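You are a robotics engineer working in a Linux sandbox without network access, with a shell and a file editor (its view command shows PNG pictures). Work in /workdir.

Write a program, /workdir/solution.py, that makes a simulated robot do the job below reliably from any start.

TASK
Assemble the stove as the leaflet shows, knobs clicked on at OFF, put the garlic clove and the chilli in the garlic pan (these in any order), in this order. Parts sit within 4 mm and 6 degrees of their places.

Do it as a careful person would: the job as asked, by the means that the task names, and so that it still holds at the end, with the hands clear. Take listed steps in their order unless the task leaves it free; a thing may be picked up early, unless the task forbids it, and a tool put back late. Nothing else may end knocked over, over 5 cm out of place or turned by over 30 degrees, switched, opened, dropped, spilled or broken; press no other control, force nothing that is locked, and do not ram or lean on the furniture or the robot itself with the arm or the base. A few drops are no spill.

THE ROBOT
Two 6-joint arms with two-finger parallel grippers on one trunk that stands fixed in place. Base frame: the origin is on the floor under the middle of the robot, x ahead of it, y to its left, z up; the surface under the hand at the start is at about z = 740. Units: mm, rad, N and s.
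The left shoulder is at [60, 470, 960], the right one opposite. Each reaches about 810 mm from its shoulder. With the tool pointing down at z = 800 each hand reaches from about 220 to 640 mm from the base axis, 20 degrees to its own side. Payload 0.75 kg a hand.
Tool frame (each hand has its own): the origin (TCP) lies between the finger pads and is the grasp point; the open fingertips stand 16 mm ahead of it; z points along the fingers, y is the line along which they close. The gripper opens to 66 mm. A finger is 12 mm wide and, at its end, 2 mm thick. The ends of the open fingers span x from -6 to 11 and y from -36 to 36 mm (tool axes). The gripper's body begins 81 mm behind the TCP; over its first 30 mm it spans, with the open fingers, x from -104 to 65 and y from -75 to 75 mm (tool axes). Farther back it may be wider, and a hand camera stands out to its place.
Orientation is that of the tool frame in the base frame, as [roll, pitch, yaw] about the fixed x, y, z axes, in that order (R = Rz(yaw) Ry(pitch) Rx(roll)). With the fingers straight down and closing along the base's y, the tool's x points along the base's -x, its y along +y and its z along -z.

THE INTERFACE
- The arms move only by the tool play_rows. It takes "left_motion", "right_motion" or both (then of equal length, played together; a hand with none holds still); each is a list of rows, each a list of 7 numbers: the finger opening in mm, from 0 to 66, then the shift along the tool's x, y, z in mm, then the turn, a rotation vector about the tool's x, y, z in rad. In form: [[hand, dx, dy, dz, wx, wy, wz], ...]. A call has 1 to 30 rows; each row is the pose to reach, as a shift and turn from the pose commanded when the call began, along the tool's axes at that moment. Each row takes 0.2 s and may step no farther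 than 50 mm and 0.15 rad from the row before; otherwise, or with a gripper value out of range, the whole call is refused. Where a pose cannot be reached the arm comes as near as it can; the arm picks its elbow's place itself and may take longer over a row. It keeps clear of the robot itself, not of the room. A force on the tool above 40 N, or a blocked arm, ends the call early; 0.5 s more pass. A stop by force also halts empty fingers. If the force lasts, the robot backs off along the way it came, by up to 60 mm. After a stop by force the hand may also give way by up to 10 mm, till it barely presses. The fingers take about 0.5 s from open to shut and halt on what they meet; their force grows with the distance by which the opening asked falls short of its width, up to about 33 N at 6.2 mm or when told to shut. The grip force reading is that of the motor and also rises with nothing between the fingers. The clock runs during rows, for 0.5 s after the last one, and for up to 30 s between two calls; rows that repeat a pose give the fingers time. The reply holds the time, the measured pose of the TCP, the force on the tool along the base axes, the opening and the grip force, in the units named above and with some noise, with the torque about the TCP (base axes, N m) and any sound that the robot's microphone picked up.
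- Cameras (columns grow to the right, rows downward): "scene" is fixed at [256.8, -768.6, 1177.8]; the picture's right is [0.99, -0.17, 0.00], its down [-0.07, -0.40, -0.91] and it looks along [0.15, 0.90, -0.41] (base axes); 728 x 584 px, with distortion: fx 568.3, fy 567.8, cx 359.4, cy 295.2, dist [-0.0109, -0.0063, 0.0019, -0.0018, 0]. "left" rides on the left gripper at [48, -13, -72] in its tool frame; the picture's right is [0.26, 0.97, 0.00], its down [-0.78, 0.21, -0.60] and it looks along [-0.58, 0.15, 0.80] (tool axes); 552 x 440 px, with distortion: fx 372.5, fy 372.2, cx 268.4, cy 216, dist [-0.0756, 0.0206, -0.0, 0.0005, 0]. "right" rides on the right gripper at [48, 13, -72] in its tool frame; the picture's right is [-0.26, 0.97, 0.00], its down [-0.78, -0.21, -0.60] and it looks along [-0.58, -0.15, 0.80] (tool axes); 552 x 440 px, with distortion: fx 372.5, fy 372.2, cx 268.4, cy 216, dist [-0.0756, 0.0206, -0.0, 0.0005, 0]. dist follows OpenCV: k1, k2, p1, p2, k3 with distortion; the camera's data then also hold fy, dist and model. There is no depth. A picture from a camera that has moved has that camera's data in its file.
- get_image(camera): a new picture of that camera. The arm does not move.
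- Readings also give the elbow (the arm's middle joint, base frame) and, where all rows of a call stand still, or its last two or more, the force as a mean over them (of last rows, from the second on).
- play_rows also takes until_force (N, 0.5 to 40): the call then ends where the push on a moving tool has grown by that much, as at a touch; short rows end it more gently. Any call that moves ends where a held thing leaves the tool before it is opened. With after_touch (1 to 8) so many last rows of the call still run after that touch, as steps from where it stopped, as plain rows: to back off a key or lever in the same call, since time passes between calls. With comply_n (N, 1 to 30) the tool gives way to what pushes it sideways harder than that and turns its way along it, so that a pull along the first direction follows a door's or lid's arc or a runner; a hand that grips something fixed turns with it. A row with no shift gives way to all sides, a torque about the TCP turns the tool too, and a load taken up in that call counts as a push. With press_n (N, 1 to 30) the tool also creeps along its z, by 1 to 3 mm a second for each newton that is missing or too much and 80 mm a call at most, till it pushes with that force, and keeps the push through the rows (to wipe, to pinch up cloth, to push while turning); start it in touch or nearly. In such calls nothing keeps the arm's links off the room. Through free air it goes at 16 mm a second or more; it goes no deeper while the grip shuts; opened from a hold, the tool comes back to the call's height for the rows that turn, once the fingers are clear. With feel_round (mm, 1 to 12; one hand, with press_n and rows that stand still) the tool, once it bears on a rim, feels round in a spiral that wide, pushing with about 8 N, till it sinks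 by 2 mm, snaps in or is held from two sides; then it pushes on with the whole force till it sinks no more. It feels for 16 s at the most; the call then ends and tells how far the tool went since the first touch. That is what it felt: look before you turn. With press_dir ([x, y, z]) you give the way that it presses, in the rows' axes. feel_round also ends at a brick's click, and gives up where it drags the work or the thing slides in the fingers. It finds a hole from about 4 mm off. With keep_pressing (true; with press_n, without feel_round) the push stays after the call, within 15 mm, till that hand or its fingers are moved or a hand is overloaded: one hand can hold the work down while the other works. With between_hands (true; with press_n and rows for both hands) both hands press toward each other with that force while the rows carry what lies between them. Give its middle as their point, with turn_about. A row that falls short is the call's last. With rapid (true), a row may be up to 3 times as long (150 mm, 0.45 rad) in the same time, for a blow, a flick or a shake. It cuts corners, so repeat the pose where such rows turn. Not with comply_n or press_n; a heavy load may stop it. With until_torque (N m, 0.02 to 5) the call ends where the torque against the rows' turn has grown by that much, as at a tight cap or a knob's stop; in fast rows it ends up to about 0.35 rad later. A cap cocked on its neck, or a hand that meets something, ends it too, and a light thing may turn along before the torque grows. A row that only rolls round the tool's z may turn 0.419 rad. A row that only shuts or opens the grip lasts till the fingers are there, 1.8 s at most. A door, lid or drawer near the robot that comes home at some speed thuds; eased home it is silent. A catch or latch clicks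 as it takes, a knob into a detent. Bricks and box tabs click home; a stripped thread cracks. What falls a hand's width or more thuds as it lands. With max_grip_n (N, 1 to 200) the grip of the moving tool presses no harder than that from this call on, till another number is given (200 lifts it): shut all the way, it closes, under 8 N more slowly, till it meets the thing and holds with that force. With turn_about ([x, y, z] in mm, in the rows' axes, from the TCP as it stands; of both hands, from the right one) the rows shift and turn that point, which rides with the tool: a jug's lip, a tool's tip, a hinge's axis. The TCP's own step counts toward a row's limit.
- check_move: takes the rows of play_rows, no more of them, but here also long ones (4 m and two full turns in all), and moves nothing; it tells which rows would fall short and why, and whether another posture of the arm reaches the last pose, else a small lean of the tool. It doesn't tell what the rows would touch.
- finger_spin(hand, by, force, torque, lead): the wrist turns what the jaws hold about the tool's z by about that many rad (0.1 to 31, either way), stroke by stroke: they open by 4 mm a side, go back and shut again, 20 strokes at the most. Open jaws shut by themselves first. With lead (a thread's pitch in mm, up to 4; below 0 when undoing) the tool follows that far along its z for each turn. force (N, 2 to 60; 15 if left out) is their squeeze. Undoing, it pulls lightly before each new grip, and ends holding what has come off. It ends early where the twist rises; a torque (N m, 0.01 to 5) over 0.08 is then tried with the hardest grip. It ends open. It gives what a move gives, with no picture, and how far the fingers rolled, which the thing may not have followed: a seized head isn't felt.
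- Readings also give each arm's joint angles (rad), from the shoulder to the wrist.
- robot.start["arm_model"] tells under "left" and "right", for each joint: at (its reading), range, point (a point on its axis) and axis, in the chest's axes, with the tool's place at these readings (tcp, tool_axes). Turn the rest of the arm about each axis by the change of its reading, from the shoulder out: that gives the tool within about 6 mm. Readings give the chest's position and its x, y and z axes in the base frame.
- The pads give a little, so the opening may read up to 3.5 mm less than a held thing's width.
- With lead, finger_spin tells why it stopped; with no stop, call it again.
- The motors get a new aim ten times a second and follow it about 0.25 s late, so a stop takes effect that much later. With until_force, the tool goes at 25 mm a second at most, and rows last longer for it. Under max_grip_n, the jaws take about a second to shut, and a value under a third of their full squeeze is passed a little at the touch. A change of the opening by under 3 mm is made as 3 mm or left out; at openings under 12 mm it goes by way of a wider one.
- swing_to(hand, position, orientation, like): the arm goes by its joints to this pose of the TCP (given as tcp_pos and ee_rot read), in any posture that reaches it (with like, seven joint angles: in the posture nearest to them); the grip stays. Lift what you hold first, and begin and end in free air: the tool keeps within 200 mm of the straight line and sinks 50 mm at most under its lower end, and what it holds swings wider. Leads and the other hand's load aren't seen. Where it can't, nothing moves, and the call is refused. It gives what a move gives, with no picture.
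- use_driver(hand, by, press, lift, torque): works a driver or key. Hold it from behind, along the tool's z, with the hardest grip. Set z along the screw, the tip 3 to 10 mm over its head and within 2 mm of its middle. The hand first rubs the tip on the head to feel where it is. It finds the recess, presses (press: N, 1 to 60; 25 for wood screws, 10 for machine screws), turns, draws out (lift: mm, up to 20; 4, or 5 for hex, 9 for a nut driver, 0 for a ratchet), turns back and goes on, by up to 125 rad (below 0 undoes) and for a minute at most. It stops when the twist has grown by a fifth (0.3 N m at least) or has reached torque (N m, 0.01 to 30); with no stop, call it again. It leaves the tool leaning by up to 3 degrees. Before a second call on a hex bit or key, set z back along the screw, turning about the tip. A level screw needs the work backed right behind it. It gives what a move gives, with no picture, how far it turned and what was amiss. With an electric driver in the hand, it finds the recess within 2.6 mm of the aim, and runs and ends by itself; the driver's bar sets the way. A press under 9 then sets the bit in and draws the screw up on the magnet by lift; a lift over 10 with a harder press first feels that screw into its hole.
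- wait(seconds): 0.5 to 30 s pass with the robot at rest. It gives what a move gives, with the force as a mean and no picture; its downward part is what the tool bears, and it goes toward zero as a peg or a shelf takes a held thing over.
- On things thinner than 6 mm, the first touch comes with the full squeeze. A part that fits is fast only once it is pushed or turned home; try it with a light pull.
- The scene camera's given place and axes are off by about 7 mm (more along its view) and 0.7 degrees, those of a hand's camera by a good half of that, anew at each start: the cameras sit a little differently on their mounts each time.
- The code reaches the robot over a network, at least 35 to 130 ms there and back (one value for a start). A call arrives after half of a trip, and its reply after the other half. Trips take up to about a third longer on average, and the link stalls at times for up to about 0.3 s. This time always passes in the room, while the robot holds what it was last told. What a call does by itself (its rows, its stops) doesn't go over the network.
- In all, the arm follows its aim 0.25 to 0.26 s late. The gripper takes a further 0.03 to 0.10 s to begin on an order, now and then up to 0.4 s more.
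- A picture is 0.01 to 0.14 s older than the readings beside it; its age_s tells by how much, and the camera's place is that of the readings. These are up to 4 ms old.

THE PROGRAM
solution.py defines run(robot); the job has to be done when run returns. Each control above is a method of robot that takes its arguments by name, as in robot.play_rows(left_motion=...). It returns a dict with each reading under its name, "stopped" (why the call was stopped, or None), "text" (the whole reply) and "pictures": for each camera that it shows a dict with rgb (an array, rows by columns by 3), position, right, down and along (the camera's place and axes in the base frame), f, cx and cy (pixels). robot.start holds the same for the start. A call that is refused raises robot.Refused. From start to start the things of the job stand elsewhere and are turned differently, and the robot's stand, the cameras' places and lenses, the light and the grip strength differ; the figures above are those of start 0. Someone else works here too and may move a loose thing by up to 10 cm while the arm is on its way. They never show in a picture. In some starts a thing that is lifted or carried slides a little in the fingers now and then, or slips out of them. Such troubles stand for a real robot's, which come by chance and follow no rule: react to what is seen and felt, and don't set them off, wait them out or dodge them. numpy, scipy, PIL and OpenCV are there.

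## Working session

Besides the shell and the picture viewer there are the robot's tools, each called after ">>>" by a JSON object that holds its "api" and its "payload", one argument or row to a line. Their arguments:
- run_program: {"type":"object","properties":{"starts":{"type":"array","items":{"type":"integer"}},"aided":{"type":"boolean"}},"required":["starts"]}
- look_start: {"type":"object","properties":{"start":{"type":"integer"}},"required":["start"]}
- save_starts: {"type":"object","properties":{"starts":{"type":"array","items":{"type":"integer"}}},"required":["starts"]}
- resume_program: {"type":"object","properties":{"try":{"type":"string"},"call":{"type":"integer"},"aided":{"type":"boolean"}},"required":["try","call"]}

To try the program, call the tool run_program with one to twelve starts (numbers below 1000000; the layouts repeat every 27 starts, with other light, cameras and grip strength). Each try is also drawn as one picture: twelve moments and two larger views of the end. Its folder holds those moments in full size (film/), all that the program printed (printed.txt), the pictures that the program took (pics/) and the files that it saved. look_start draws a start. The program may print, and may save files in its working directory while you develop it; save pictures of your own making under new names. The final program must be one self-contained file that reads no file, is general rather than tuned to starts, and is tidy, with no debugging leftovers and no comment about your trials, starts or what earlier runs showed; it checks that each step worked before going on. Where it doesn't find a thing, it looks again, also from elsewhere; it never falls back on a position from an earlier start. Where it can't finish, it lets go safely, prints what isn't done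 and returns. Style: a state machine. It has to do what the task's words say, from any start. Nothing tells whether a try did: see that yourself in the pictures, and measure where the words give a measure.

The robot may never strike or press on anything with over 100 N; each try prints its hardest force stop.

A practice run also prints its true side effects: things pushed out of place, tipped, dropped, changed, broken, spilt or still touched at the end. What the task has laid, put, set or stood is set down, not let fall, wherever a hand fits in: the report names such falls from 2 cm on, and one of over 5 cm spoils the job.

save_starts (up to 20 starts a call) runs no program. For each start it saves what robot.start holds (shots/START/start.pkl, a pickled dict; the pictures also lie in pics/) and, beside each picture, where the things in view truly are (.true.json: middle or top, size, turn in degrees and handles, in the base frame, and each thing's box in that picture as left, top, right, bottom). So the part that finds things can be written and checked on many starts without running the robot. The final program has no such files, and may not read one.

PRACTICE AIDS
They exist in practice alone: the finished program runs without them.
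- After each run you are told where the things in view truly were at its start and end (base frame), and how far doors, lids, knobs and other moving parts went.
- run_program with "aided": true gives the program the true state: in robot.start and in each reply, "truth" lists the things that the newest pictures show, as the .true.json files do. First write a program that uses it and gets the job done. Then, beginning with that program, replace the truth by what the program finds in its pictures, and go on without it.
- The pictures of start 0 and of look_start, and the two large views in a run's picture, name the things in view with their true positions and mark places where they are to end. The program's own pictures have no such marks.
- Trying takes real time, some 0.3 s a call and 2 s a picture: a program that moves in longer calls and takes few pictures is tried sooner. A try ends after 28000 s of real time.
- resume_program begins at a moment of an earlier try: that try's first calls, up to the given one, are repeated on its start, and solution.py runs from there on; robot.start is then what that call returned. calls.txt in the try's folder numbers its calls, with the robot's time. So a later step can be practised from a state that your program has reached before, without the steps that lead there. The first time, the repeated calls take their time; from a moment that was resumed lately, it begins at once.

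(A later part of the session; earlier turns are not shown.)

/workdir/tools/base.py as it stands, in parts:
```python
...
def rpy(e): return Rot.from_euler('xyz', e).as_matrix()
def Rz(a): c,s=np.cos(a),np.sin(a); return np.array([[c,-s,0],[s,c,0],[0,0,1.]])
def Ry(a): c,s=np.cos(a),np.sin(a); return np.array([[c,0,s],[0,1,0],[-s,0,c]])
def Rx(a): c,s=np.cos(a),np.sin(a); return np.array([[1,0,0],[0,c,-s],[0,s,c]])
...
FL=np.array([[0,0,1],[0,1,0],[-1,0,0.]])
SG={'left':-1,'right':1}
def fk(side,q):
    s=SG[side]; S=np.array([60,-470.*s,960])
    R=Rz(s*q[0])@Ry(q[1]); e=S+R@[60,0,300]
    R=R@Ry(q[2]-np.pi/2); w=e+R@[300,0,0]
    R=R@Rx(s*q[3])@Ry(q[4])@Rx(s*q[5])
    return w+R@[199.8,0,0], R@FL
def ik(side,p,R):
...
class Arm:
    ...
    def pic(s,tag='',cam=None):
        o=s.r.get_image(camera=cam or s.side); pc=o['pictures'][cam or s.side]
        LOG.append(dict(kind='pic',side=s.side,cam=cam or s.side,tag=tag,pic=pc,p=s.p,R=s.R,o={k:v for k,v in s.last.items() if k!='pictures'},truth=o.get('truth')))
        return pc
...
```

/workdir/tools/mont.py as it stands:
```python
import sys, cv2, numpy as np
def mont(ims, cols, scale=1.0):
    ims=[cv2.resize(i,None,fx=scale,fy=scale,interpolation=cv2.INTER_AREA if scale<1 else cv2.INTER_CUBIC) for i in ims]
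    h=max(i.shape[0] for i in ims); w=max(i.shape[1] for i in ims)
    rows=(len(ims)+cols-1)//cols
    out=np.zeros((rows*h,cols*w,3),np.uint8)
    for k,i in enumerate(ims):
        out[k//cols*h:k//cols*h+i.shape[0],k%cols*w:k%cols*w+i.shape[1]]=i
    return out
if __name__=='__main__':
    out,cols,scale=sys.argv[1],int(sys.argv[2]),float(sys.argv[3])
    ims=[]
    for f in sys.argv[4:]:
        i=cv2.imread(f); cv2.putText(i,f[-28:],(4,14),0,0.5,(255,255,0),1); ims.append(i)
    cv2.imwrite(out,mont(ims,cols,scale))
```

```bash
cd /workdir; cat > tools/lg.py <<'E'
import pickle,sys,glob,cv2,numpy as np
sys.path.insert(0,'/workdir/tools')
from mont import mont
def load(run):
    d=glob.glob(f'/workdir/runs/{int(run):03d}_*')[0]
    return [e for e in pickle.load(open(d+'/log.pkl','rb')) if e['kind']=='pic']
def bgr(e): return np.ascontiguousarray(e['pic']['rgb'][:,:,::-1])
def show(P,idx,cols=3,scale=1,out='/workdir/view/a.png'):
    ims=[]
    for k in idx:
        i=bgr(P[k]).copy(); cv2.putText(i,f"{k} {P[k]['tag']}",(4,16),0,0.6,(255,255,0),2); ims.append(i)
    cv2.imwrite(out,mont(ims,cols,scale))
if __name__=='__main__':
    P=load(sys.argv[1]); print(len(P))
    idx=eval('list('+sys.argv[2]+')') if len(sys.argv)>2 else range(len(P))
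    show(P,[i for i in idx if i<len(P)],int(sys.argv[3]) if len(sys.argv)>3 else 3,float(sys.argv[4]) if len(sys.argv)>4 else 1, sys.argv[5] if len(sys.argv)>5 else '/workdir/view/a.png')
E
python3 tools/lg.py 4 "[0,2,3,5,6,7,10,11,12,17,22,23]" 4 0.9;  python3 tools/lg.py 4 "range(35,47)" 4 0.9 view/b.png
```

```text
47
47
```

View /workdir/view/a.png

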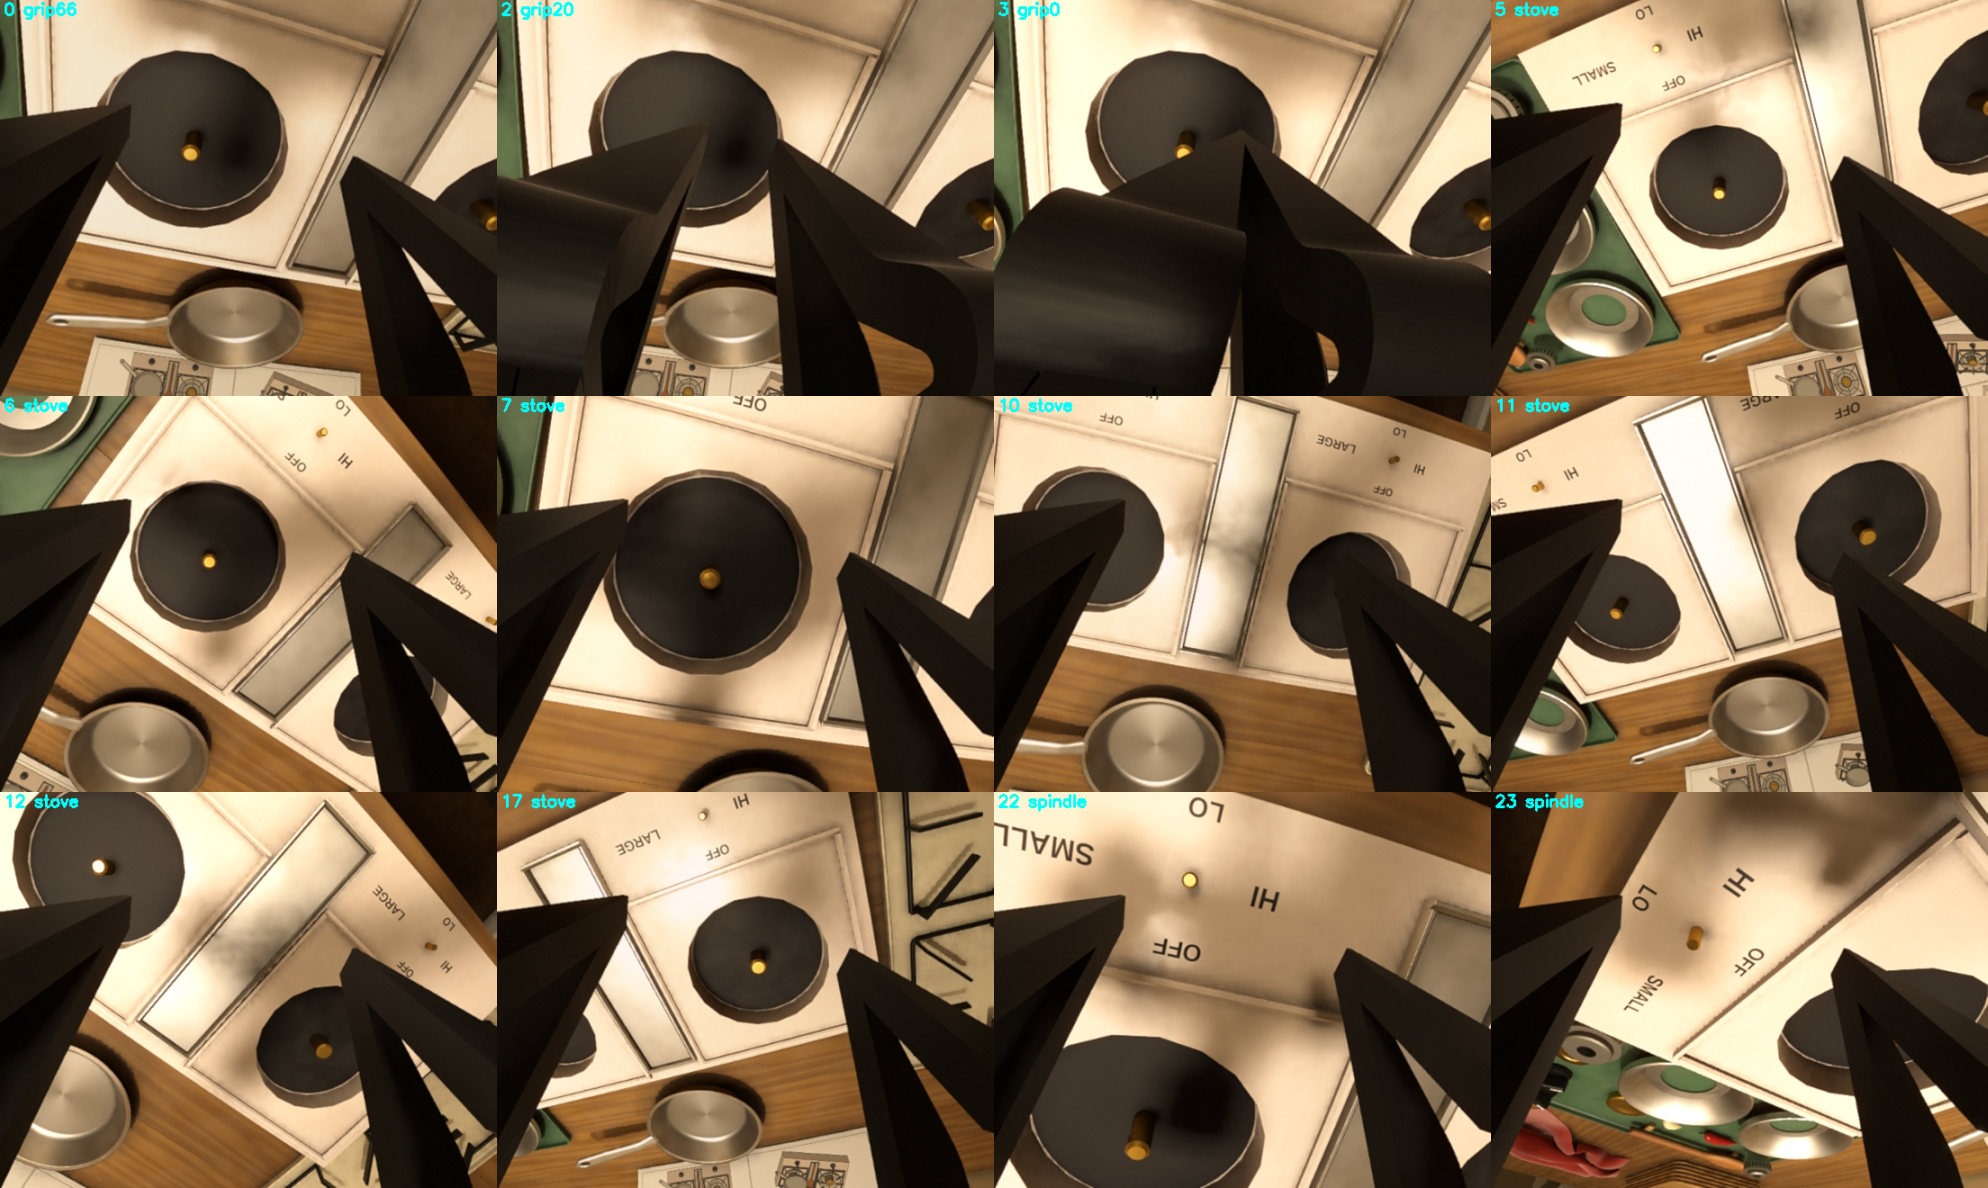

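View /workdir/view/b.png

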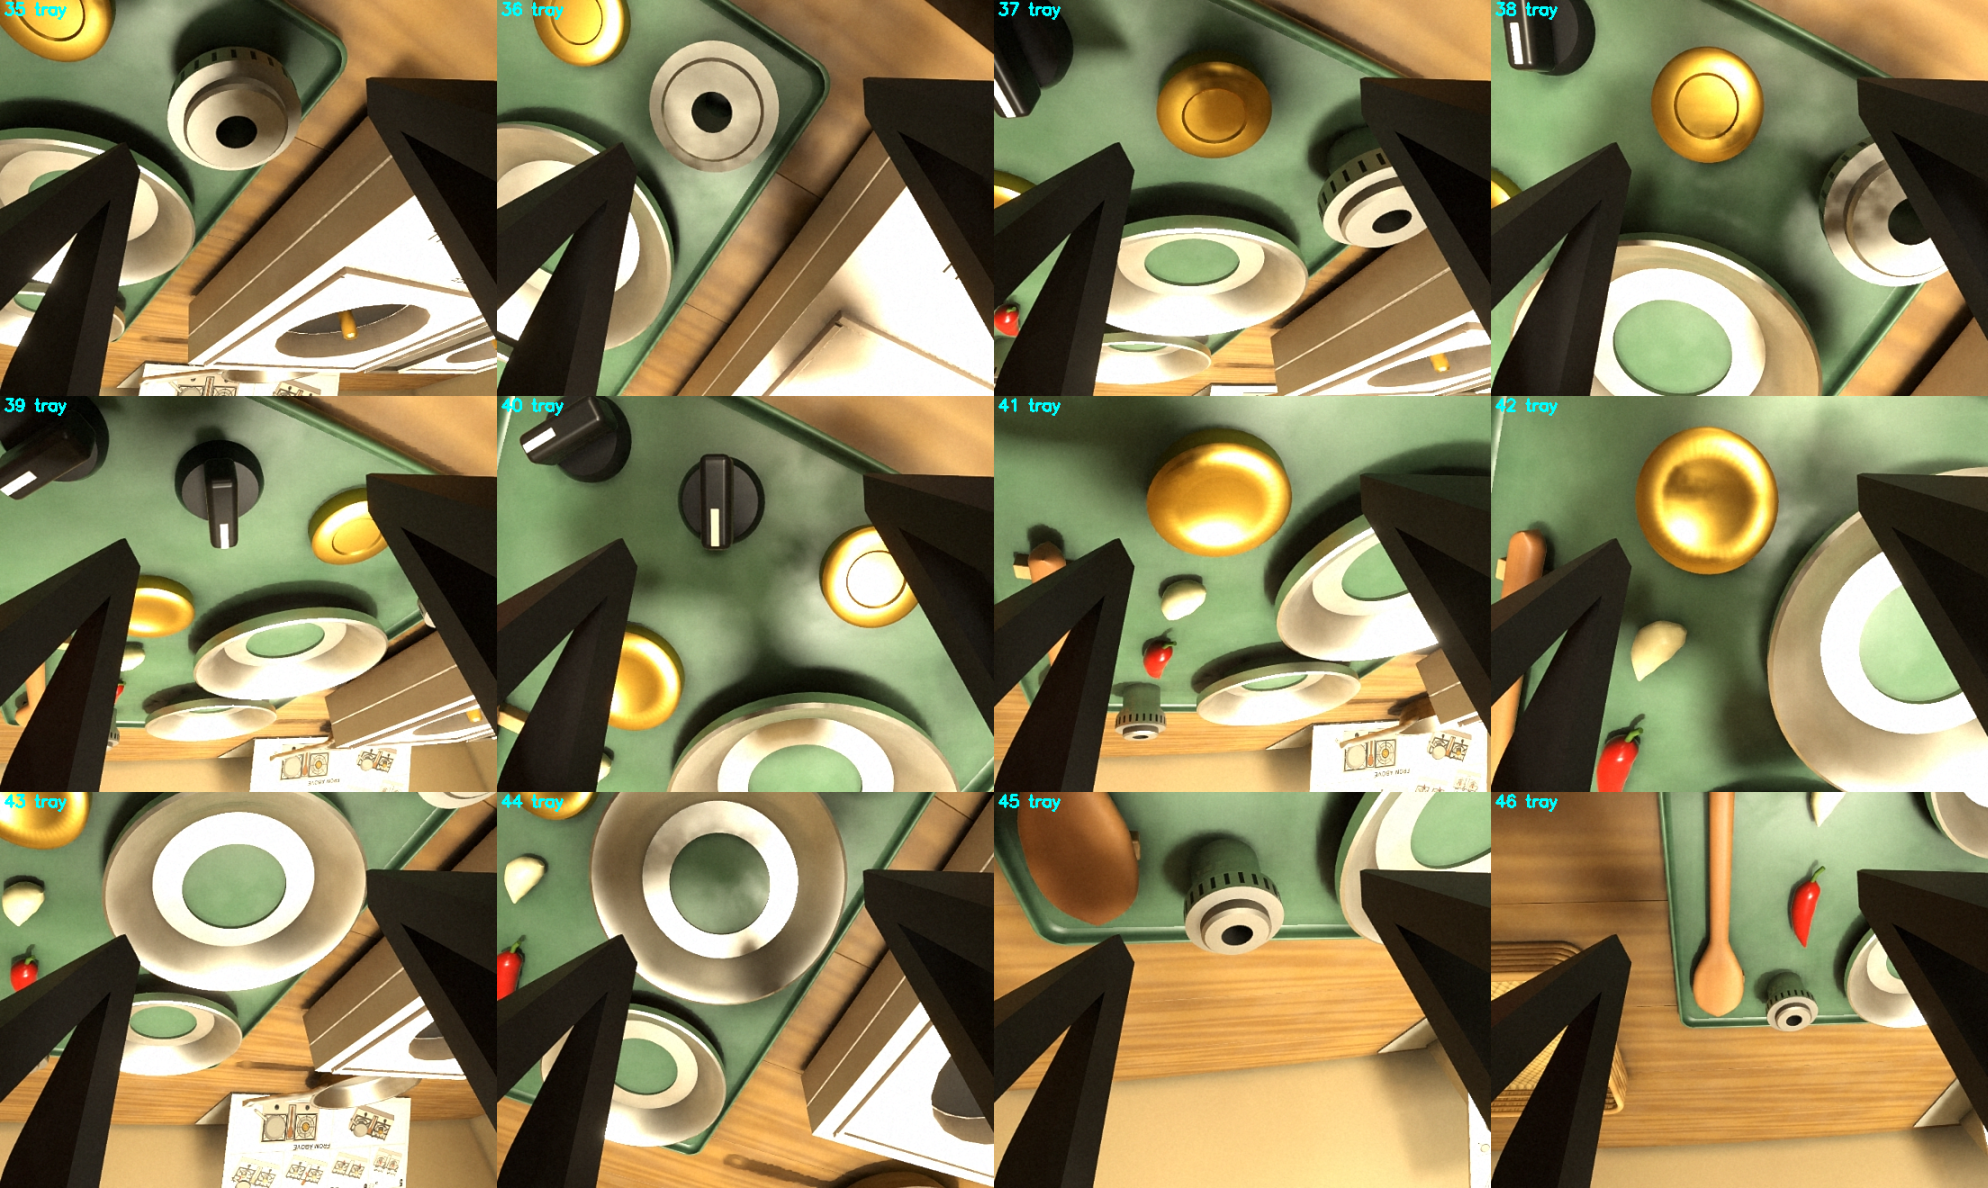

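```bash
cd /workdir; cat > tools/cam.py <<'E'
import numpy as np, cv2
from scipy.spatial.transform import Rotation as Rot
class Cam:
    def __init__(s,pic,p=None,R=None):
        s.f,s.fy,s.cx,s.cy=pic['f'],pic['fy'],pic['cx'],pic['cy']; s.d=np.array(pic['dist'],float)
        s.p=np.array(pic['position'],float) if p is None else p
        s.R=Rot.from_matrix(np.array([pic['right'],pic['down'],pic['along']]).T).as_matrix() if R is None else R
        s.pic=pic
    def moved(s,x): return Cam(s.pic,s.p+x[:3],Rot.from_rotvec(x[3:6]).as_matrix()@s.R)
    def proj(s,P):
        c=(np.asarray(P,float)-s.p)@s.R; z=np.maximum(c[...,2],1e-3); x=c[...,0]/z; y=c[...,1]/z
        r=np.minimum(x*x+y*y,1.6); k1,k2,p1,p2,_=s.d; g=1+k1*r+k2*r*r
        return np.stack([s.f*(x*g+2*p1*x*y+p2*(r+2*x*x))+s.cx, s.fy*(y*g+p1*(r+2*y*y)+2*p2*x*y)+s.cy],-1)
    def ray(s,uv):
        uv=np.asarray(uv,float); K=np.array([[s.f,0,s.cx],[0,s.fy,s.cy],[0,0,1]])
        n=cv2.undistortPoints(uv.reshape(-1,1,2),K,s.d).reshape(uv.shape)
        return np.concatenate([n,np.ones(n.shape[:-1]+(1,))],-1)@s.R.T
    def onz(s,uv,z):
        d=s.ray(uv); return s.p+d*((z-s.p[2])/d[...,2])[...,None]
    def rect(s,x0,x1,y0,y1,z,res=1.0,T=None,img=None):
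        xs=np.arange(x1,x0,-res); ys=np.arange(y1,y0,-res)
        P=np.stack(np.broadcast_arrays(xs[:,None],ys[None,:],z),-1).astype(float)
        if T is not None: P=P@T[1].T+T[0]
        uv=s.proj(P).astype(np.float32)
        return cv2.remap(np.ascontiguousarray(s.pic['rgb'][:,:,::-1]) if img is None else img,uv[...,0],uv[...,1],cv2.INTER_CUBIC)
def grid(im,x0,x1,y0,y1,res,step=20):
    im=im.copy()
    for x in range(int(np.ceil(x0/step))*step,int(x1)+1,step):
        r=int(round((x1-x)/res)); cv2.line(im,(0,r),(8,r),(255,255,0),1); cv2.putText(im,str(x),(10,r+4),0,0.35,(255,255,0),1)
    for y in range(int(np.ceil(y0/step))*step,int(y1)+1,step):
        c=int(round((y1-y)/res)); cv2.line(im,(c,0),(c,8),(255,255,0),1); cv2.putText(im,str(y),(c-10,20),0,0.35,(255,255,0),1)
    return im
E
python3 - <<'E'
import sys; sys.path.insert(0,'tools')
from lg import *; from cam import *; from kin import *
P=load(4)
T=(np.array([429,287,0.]),Rz(np.radians(1)))
ims=[]
for k in (5,10,12,17):
    c=Cam(P[k]['pic']); ims.append(grid(c.rect(-170,170,-270,270,800,0.6,T),-170,170,-270,270,0.6))
cv2.imwrite('view/a.png',mont(ims,2))
E
```

```text
(no output)
```

View /workdir/view/a.png

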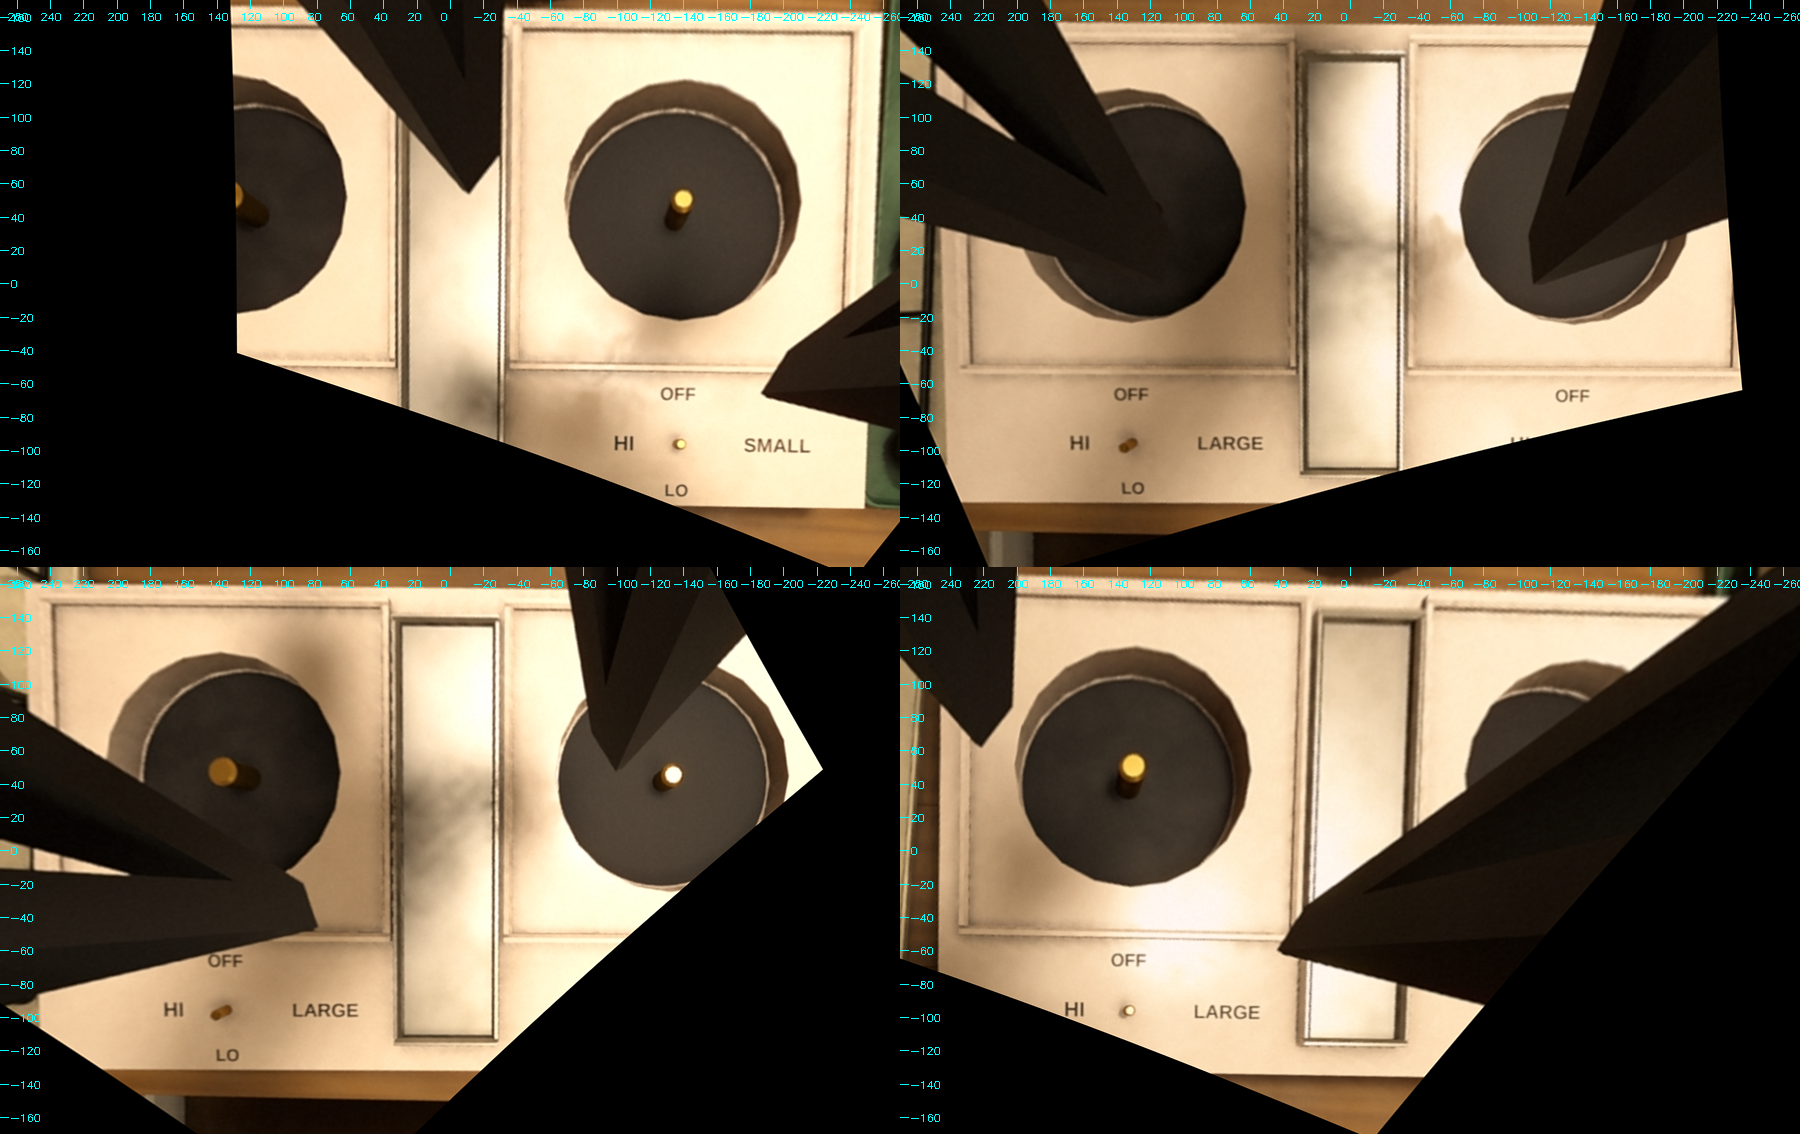

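```bash
cd /workdir; cat > tools/fit.py <<'E'
import numpy as np, cv2
from scipy.ndimage import map_coordinates
from scipy.optimize import least_squares
from cam import *
from kin import *
def poly(pts,step=6,closed=True,trim=0.15):
    pts=np.array(pts,float); out=[];tan=[]
    for a,b in zip(pts,np.roll(pts,-1,0)) if closed else zip(pts[:-1],pts[1:]):
        n=step if isinstance(step,int) and step<0 else None
        n=-step if step<0 else max(1,int(round(np.linalg.norm(b-a)/step)))
        t=(np.arange(n)+0.5)/n
        out.append(a+(b-a)*t[:,None]); tan.append(np.tile((b-a)/np.linalg.norm(b-a),(n,1)))
    return np.vstack(out),np.vstack(tan)
def fingermask(side,g,shape=(440,552)):
    m=np.zeros(shape,np.uint8)
    if side=='left':
        ps=[[(146,113),(146,146),(0,415),(0,137)],[(393,171),(375,203),(412,345),(442,440),(552,440),(552,275)]]
    else:
        ps=[[(140,156),(158,190),(114,440),(0,440),(0,245)],[(405,84),(405,124),(552,385),(552,86)]]
    for p in ps: cv2.fillPoly(m,[np.array(p,np.int32)],1)
    return cv2.dilate(m,np.ones((11,11),np.uint8))>0
def lum(pic): 
    return np.log(cv2.GaussianBlur(pic['rgb'].astype(np.float32).mean(2),(0,0),0.7)+25)
def search(I,mask,cam,P,T,pol,rng,thr=0.04):
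    uv=cam.proj(P); t=cam.proj(P+T*0.5)-uv; t/=np.linalg.norm(t,axis=1)[:,None]+1e-9; n=np.c_[t[:,1],-t[:,0]]
    s=np.arange(-rng-1,rng+1.01,0.5); Q=uv[:,None]+n[:,None]*s[None,:,None]
    prof=sum(map_coordinates(I,[Q[...,1]+k*t[:,1:2],Q[...,0]+k*t[:,0:1]],order=1,mode='nearest') for k in (-1,0,1))/3
    g=(prof[:,2:]-prof[:,:-2]); ss=s[1:-1]; Q=Q[:,1:-1]
    g=np.where(pol[:,None]==0,np.abs(g),g*pol[:,None])
    h,w=I.shape; ins=(Q[...,0]>2)&(Q[...,0]<w-3)&(Q[...,1]>2)&(Q[...,1]<h-3)
    ins&=~mask[np.clip(Q[...,1].round().astype(int),0,h-1),np.clip(Q[...,0].round().astype(int),0,w-1)]
    pk=np.zeros_like(g,bool); pk[:,1:-1]=(g[:,1:-1]>=g[:,2:])&(g[:,1:-1]>g[:,:-2])
    sc=np.where(pk&ins,g*np.exp(-0.5*(ss/(rng*0.8))**2),0); k=np.clip(sc.argmax(1),1,g.shape[1]-2); i=np.arange(len(P))
    a,b,c=g[i,k-1],g[i,k],g[i,k+1]; off=ss[k]+0.5*np.clip(0.5*(a-c)/np.minimum(a-2*b+c,-1e-9),-1,1)
    ok=(sc[i,k]>0)&(b>thr)&ins[:,len(ss)//2]&(((P-cam.p)@cam.R[:,2])>20)
    return uv+n*off[:,None],n,ok
E
cat > tools/stove_ba.py <<'E'
import sys; sys.path.insert(0,'/workdir/tools')
from lg import *; from fit import *
P=load(4); T=(np.array([429,287,0.]),Rz(np.radians(1)))
ZT=808.
def model(m):
    wx,wy,wr=m[:3]
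    out=[(*poly([[140,240,ZT],[-140,240,ZT],[-140,-240,ZT],[140,-240,ZT]],-30),-1)]
    a=np.arange(16)*np.pi/8
    for s in (1,-1): out.append((*poly(np.c_[wx+wr*np.cos(a),s*wy+wr*np.sin(a),a*0+ZT],-3),1))
    return np.vstack([o[0] for o in out])@T[1].T+T[0],np.vstack([o[1] for o in out])@T[1].T,np.concatenate([np.full(len(o[0]),o[2]) for o in out])
m=np.array([40,128,67.]); idx=[0]+list(range(5,28)); cams={k:Cam(P[k]['pic']) for k in idx}; X={k:np.zeros(6) for k in idx}
mask=fingermask('left',66)
def solve1(k,rngs):
    M,Tn,pol=model(m); I=lum(P[k]['pic'])
    for rng in rngs:
        uv,n,ok=search(I,mask,cams[k].moved(X[k]),M,Tn,-pol,rng,0.06)
        f=lambda x: np.r_[((cams[k].moved(x).proj(M[ok])-uv[ok])*n[ok]).sum(1),x[:3]/15,x[3:]/0.08]
        X[k]=least_squares(f,X[k],loss='cauchy',f_scale=max(0.5,rng/4),x_scale=[1,1,1,.01,.01,.01]).x
    return uv,n,ok
for it in range(3):
    obs={k:solve1(k,(25,25,15,8,4) if it==0 else (4,3)) for k in idx}
    def f(z):
        M=model(z[:3])[0]; r=[]
        for j,k in enumerate(idx):
            uv,n,ok=obs[k]; x=z[3+6*j:9+6*j]; r+= [((cams[k].moved(x).proj(M[ok])-uv[ok])*n[ok]).sum(1),x[:3]/30,x[3:]/0.15]
        return np.concatenate(r)
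    s=least_squares(f,np.r_[m,np.concatenate([X[k] for k in idx])],loss='cauchy',f_scale=0.5,x_scale='jac',max_nfev=12)
    m=s.x[:3]; X={k:s.x[3+6*j:9+6*j] for j,k in enumerate(idx)}; print(m,np.median(np.abs(s.fun)))
for k in idx: print(k,X[k][:3].round(1),np.degrees(X[k][3:]).round(2),obs[k][2].sum())
pickle.dump((m,X),open('/workdir/view/ba.pkl','wb'))
acc=[]
for k in idx:
    c=cams[k].moved(X[k]); im=c.rect(-150,150,-250,250,ZT,0.3,T).astype(np.float32)
    mk=c.rect(-150,150,-250,250,ZT,0.3,T,img=(~mask).astype(np.float32))>0.99
    im[~mk]=np.nan; acc.append(im[...,1].astype(np.float16))
med=np.nan_to_num(np.nanmedian(np.array(acc),0)).astype(np.uint8)
cv2.imwrite('/workdir/view/a.png',grid(cv2.cvtColor(med,cv2.COLOR_GRAY2BGR),-150,150,-250,250,0.3,10))
E
time python3 tools/stove_ba.py 2>&1 | grep -v Warn
```

```text
  med=np.nan_to_num(np.nanmedian(np.array(acc),0)).astype(np.uint8)
[ 36.333 129.098  67.092] 0.46157632657046105
[ 34.956 129.566  67.344] 0.3106110000986639
[ 34.7   129.596  67.389] 0.2902786387214194
0 [ 3.1  1.6 -1.7] [0.36 2.27 1.35] 70
5 [ 2.8  3.4 -0.8] [0.16 2.2  0.85] 114
6 [ 0.4  3.9 -0.7] [0.02 1.82 0.07] 112
7 [-22.7  -4.3  -4.7] [ 1.29 -3.91  2.87] 54
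8 [ 0.6  1.  -3. ] [-0.32  1.98  1.38] 70
9 [-3.5 16.4 23.1] [-3.11  4.2   0.04] 56
10 [2.7 3.  0. ] [-0.17  2.11  0.25] 113
11 [ -6.2 -11.4   9. ] [2.91 0.83 0.2 ] 93
12 [-39.5  -4.8 -17.1] [ 1.24 -7.29  0.69] 67
13 [ 1.2  2.  -0.3] [-0.32  1.83  0.76] 59
14 [ 0.5  0.2 -2.9] [-0.93  1.89  1.21] 102
15 [ 3.7  2.9 -1.6] [0.29 2.36 1.74] 66
16 [ 1.5 -0.1 -0.4] [-0.42  1.94  0.6 ] 94
17 [ 1.3 -0.7 -1.9] [-0.87  1.91  1.04] 111
18 [-18.2  22.2  -2.8] [-4.27 -1.08 -3.44] 73
19 [-15.1  27.8   4.3] [-6.95 -0.99 -2.11] 52
20 [ 0.9 -2.7 -6.7] [-1.82  1.03  1.02] 129
21 [ 3.2 -5.2 -4.9] [-0.35  1.86  3.19] 77
22 [-18.   10.2  -9.1] [-5.2  -5.74  1.82] 32
23 [ 1.1  1.6 -2.6] [0.35 1.9  1.75] 56
24 [ 1.5  3.2 -7.8] [0.74 0.13 1.77] 48
25 [ -8.8 -10.8  -5.5] [ 5.26 -1.8   0.29] 36
26 [ 0.6 -1.2 -2.8] [-1.18  1.63  1.33] 97
27 [ 1.6 -0.8 -2.4] [-0.37  2.08  1.84] 80
real	0m21.236s
user	0m22.703s
sys	0m2.712s
```

View /workdir/view/a.png

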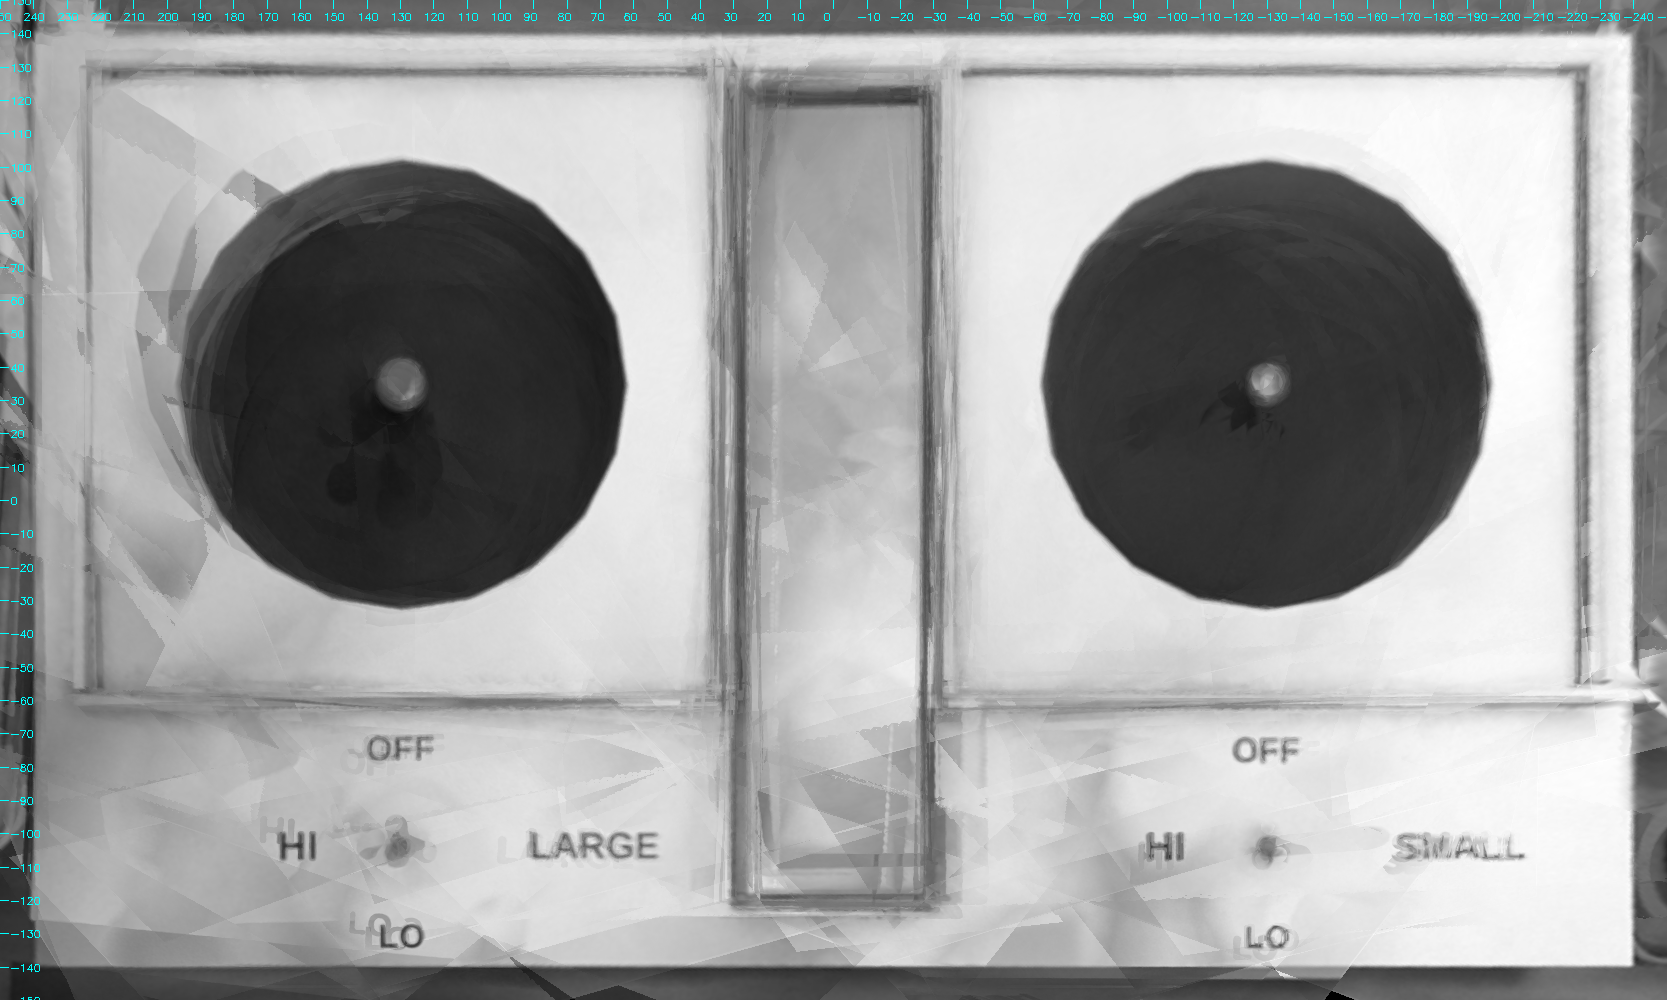

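```bash
cd /workdir; cat > tools/mnt.py <<'E'
import sys; sys.path.insert(0,'/workdir/tools')
from lg import *; from fit import *
A={'left':[], 'right':[]}
for e in load(4):
    s=e['side']; p=np.array(e['o'][s+'_tcp_pos']); R=rpy(e['o'][s+'_ee_rot']); c=Cam(e['pic'])
    A[s].append(np.r_[R.T@(c.p-p),Rot.from_matrix(R.T@c.R).as_rotvec()])
for s in A: print(s,np.mean(A[s],0),np.std(A[s],0)); A[s]=[]
for st in range(27):
    o=pickle.load(open(f'/workdir/shots/{st}/start.pkl','rb'))
    for s in A:
        p=np.array(o[s+'_tcp_pos']); R=rpy(o[s+'_ee_rot']); c=Cam(o['pictures'][s])
        A[s].append(np.r_[R.T@(c.p-p),Rot.from_matrix(R.T@c.R).as_rotvec()])
np.set_printoptions(precision=4)
for s in A: print(s,np.mean(A[s],0),np.std(A[s],0))
o=pickle.load(open(f'/workdir/shots/0/start.pkl','rb'))
print([ (np.round(o['left_ee_rot'],3)) for o in [pickle.load(open(f'/workdir/shots/{st}/start.pkl','rb')) for st in range(8)]])
E
python3 tools/mnt.py
```

```text
left [ 48.015 -12.147 -73.073  -0.545  -0.419   1.263] [0.411 0.247 0.208 0.001 0.001 0.001]
right [ 49.112  13.356 -72.156  -0.449  -0.584   1.758] [0.273 0.233 0.366 0.001 0.001 0.001]
left [ 48.5607 -12.6669 -72.9571  -0.5439  -0.4186   1.2643] [0.687  0.7051 0.1979 0.0013 0.001  0.0012]
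right [ 48.3094  12.6175 -72.2322  -0.4483  -0.5823   1.7593] [0.8284 0.6472 0.1301 0.0014 0.0011 0.0014]
[array([ 3.122, -0.014,  3.138]), array([ 3.122, -0.014,  3.136]), array([ 3.124, -0.014,  3.136]), array([ 3.122, -0.012,  3.138]), array([ 3.121, -0.011,  3.138]), array([ 3.126, -0.012,  3.14 ]), array([ 3.123, -0.014,  3.14 ]), array([ 3.124, -0.014,  3.138])]
```

```bash
cd /workdir; cat > tools/jm.py <<'E'
import sys; sys.path.insert(0,'/workdir/tools')
from lg import *; from fit import *
ZT=808.
def smodel():
    out=[(*poly([[140,240,0],[-140,240,0],[-140,-240,0],[140,-240,0]],-30),1)]
    a=np.arange(16)*np.pi/8
    for s in (1,-1): out.append((*poly(np.c_[35+67.3*np.cos(a),s*130+67.3*np.sin(a),a*0],-3),-1))
    return np.vstack([o[0] for o in out]),np.vstack([o[1] for o in out]),np.concatenate([np.full(len(o[0]),o[2]) for o in out])
SM=smodel()
def prep(P,side):
    P=[e for e in P if e['side']==side]
    A=[]
    for e in P:
        p=np.array(e['o'][side+'_tcp_pos']); R=rpy(e['o'][side+'_ee_rot']); c=Cam(e['pic']); e['c']=c
        A.append(np.r_[R.T@(c.p-p),Rot.from_matrix(R.T@c.R).as_rotvec()])
    m=np.mean(A,0); mt,mR=m[:3],Rot.from_rotvec(m[3:]).as_matrix()
    for e in P:
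        R=e['c'].R@mR.T; e['q']=ik(side,e['c'].p-R@mt,R); e['mt']=mt; e['mR']=mR
        e['dq']=e['q']-ik(side,e['p'],e['R'])
        e['I']=lum(e['pic'])
    return P
def frames(side,q):
    s=SG[side]; S=np.array([60,-470.*s,960])
    R0=Rz(s*q[0]); R1=R0@Ry(q[1]); e=S+R1@[60,0,300]; R2=R1@Ry(q[2]-np.pi/2); w=e+R2@[300,0,0]
    R3=R2@Rx(s*q[3]); R4=R3@Ry(q[4]); R5=R4@Rx(s*q[5])
    ax=[np.array([0,0,s*1.]),R0[:,1],R0[:,1],s*R2[:,0],R3[:,1],s*R4[:,0]]
    return [S,S,e,w,w,w],ax,w+R5@[199.8,0,0],R5@FL
def torque(side,q):
    pts,ax,p,R=frames(side,q)
    ms=[(0.8,(pts[1]+pts[2])/2+0.2*(pts[2]-pts[1]),1),(0.75,(pts[2]+pts[3])/2,2),(0.9,pts[3]+R[:,2]*80,5)]
    return np.array([sum(m*9.81e-3*np.cross(c-pts[j],[0,0,-1])@ax[j] for m,c,l in ms if l>=j) for j in range(6)])
def camof(e,z):
    q=e['q']+z[:6]+z[12:18]*e['tau']
    p,R=fk(e['side'],q)
    return Cam(e['pic'],p+R@(e['mt']+z[6:9]),R@Rot.from_rotvec(z[9:12]).as_matrix()@e['mR'])
def world(w):
    R=Rz(w[3]); return SM[0]@R.T+w[:3],SM[1]@R.T
def calib(P,side,w0,comp=True,verbose=True):
    mask=fingermask(side,66)
    for e in P: e['tau']=torque(side,e['q'])
    sig=np.r_[[0.03]*6,[3]*3,[0.007]*3,np.array([1e-6,0.01,0.02,0.03,0.03,1e-6])*(1 if comp else 1e-5),0.5,0.5,2,0.008]
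    z0=np.r_[np.zeros(18),w0]; z=z0.copy()
    for rng in (25,20,12,8,5,4):
        M,T=world(z[18:]); obs=[search(e['I'],mask,camof(e,z),M,T,SM[2],rng,0.08) for e in P]
        def f(y):
            z=z0+y*sig; M,T=world(z[18:])
            return np.r_[np.concatenate([((camof(e,z).proj(M[ok])-uv[ok])*n[ok]).sum(1) for e,(uv,n,ok) in zip(P,obs)])/3,y*0.3]
        s=least_squares(f,(z-z0)/sig,loss='cauchy',f_scale=max(0.4,rng/12),max_nfev=10); z=z0+s.x*sig
    print(side,'med px',(3*np.median(np.abs(s.fun))).round(2),'dq',(z[:6]*1000).round(0),'mt',z[6:9].round(1),'mr',(z[9:12]*1000).round(0),'c',(z[12:18]*1000).round(1),'w',(z[18:]-w0).round(3))
    M,T=world(z[18:]); res=[]
    for k,e in enumerate(P):
        c=camof(e,z); x=np.zeros(6)
        for rng in (8,5,3):
            uv,n,ok=search(e['I'],mask,c.moved(x),M,T,SM[2],rng,0.08)
            f=lambda x: np.r_[((c.moved(x).proj(M[ok])-uv[ok])*n[ok]).sum(1),x[:3]/8,x[3:]/0.04]
            s=least_squares(f,x,loss='cauchy',f_scale=0.7,x_scale=[1,1,1,.01,.01,.01]); x=s.x
        c2=c.moved(x); R=c2.R@(Rot.from_rotvec(z[9:12]).as_matrix()@e['mR']).T; p=c2.p-R@(e['mt']+z[6:9]); qt=ik(side,p,R)
        p1,_=fk(side,e['q']+z[:6]+z[12:18]*e['tau'])
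        e['qt']=qt; e['ct']=c2; e['n']=ok.sum()
        if verbose and qt is not None: print(k,ok.sum(),np.median(np.abs(s.fun)).round(2),'tcp',(p-p1).round(1),'resq',(1000*(qt-e['q']-z[:6]-z[12:18]*e['tau'])).round(0),'lag',(1000*e['dq']).round(0))
    return z
if __name__=='__main__':
    P=load(4); P=prep([P[0]]+P[5:28],'left')
    w0=np.array([429,287,ZT,np.radians(1)])
    calib(P,'left',w0,False,False)
    calib(P,'left',w0)
E
time python3 tools/jm.py
```

```text
left med px 0.45 dq [-7.  2. -5. 23. 33.  5.] mt [-0.1  0.6 -0.1] mr [-2.  2. -0.] c [ 0. -0. -0.  0. -0. -0.] w [-4.388  0.075  4.117 -0.003]
left med px 0.42 dq [-8.  7. -5. 23. 31.  6.] mt [-0.3  0.4  0.1] mr [-2.  2. -0.] c [ 0.  -0.5  0.   1.7 -4.6  0. ] w [-4.151  0.066  2.79  -0.002]
0 70 0.37 tcp [ 0.5 -1.  -0.3] resq [  2.   7. -10.  -2.   8.   6.] lag [ 1. 15. -5.  3.  0.  2.]
1 114 0.23 tcp [0.4 1.1 0.8] resq [-4. -1. -1.  2.  2. -5.] lag [-6. 10. 13.  5. -5.  3.]
2 113 0.17 tcp [-0.4 -0.4 -0.1] resq [ 2. -0.  1. -1. -1.  1.] lag [ -0.  -5.   6.   5.  -1. -10.]
3 64 0.31 tcp [-0.2 -2.1 -0.9] resq [  6.   8. -13.  -6.   5.  17.] lag [  0.   4. -15.  12.  11.   9.]
4 71 0.22 tcp [-0.1 -0.4 -0.7] resq [ 0. -1.  4.  3. -8. -0.] lag [ 2.  9. -4.  7.  3. -4.]
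5 70 0.34 tcp [1.  1.1 0.7] resq [ -8.  -3.   1.  11.  -2. -17.] lag [ -5. -12.  12.   3.  -6. -11.]
6 113 0.16 tcp [0.5 0.5 0. ] resq [-1.  1. -2. -0.  1. -2.] lag [ -5.  -5.   8.   8. -10.  -1.]
7 106 0.2 tcp [1.1 1.  0.4] resq [-6.  3. -5.  4.  4. -9.] lag [-14.   9.  -4.  12.   2.  -4.]
8 92 0.18 tcp [0.2 0.7 0.3] resq [-3. -0. -0.  2.  2. -2.] lag [ -2.   1.  -2.  12.   5. -13.]
9 57 0.36 tcp [0.  0.6 0.1] resq [-2. -1.  1.  1. -0. -3.] lag [ 1. -4.  6. 11. -2. -2.]
10 102 0.36 tcp [-0.1  1.3  0.5] resq [-5. -0. -1.  3.  5. -6.] lag [ -2.   8.   3.  19.  -3. -19.]
11 66 0.36 tcp [0.5 1.5 2. ] resq [-13.  -5.  -3.  20.   6. -31.] lag [-7. -4. 10.  8. -5. -9.]
12 92 0.17 tcp [ 0.2 -0.2 -0.3] resq [ 1.  1. -1. -1. -0.  2.] lag [-5. -7. 15. 14. -6. -5.]
13 111 0.17 tcp [ 0.2  1.3 -0.8] resq [ -6.  -1.   3.   3.  -5. -11.] lag [-11.   8.   4.  16.  -5. -11.]
14 82 0.27 tcp [0.5 1.9 0.3] resq [ -8.   1.  -2.   6.   3. -11.] lag [-12.  -3.  10.  13.  -2. -19.]
15 62 0.49 tcp [-1.7  5.4 -0.5] resq [-19. -14.  23.  11. -17. -55.] lag [-7. -3.  9. 16. -9. -2.]
16 130 0.35 tcp [ 0.8  0.5 -0.3] resq [-2.  5. -5.  1.  5. -4.] lag [ -3.  13.   2.  21.   2. -11.]
17 75 0.4 tcp [ 1.  -0.2 -0.1] resq [-1.  6. -6.  2.  3.  1.] lag [-10.   8.  -5.  20.  -6. -22.]
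18 28 0.27 tcp [0.7 0.3 1.6] resq [ -8.   1.  -4.  14.   8. -13.] lag [-7. -7. 12.  1. -9. -9.]
19 56 0.14 tcp [-0.7  0.5  0.7] resq [ 3. -4.  3. -6. -0. 10.] lag [ 4.  8. -5.  1.  0.  3.]
20 67 0.58 tcp [-0.2  1.   2.6] resq [ -9.  -9.   2.  21.   2. -25.] lag [-6. -8.  6.  5. -0. -7.]
21 36 0.29 tcp [1.  0.  1.5] resq [ -2.  10. -17.   1.  23.  -3.] lag [  0.  -5.   9.  19.  -5. -13.]
22 96 0.46 tcp [-0.5  1.3  0.6] resq [-5. -4.  1. -1.  3. -6.] lag [  0.   6.   5.  25.  -5. -17.]
23 78 0.48 tcp [-0.  -0.4  0.5] resq [-1. -1. -2.  6.  4. -3.] lag [-13.   4.   2.  29. -10. -31.]
real	0m5.997s
user	0m9.745s
sys	0m0.140s
```

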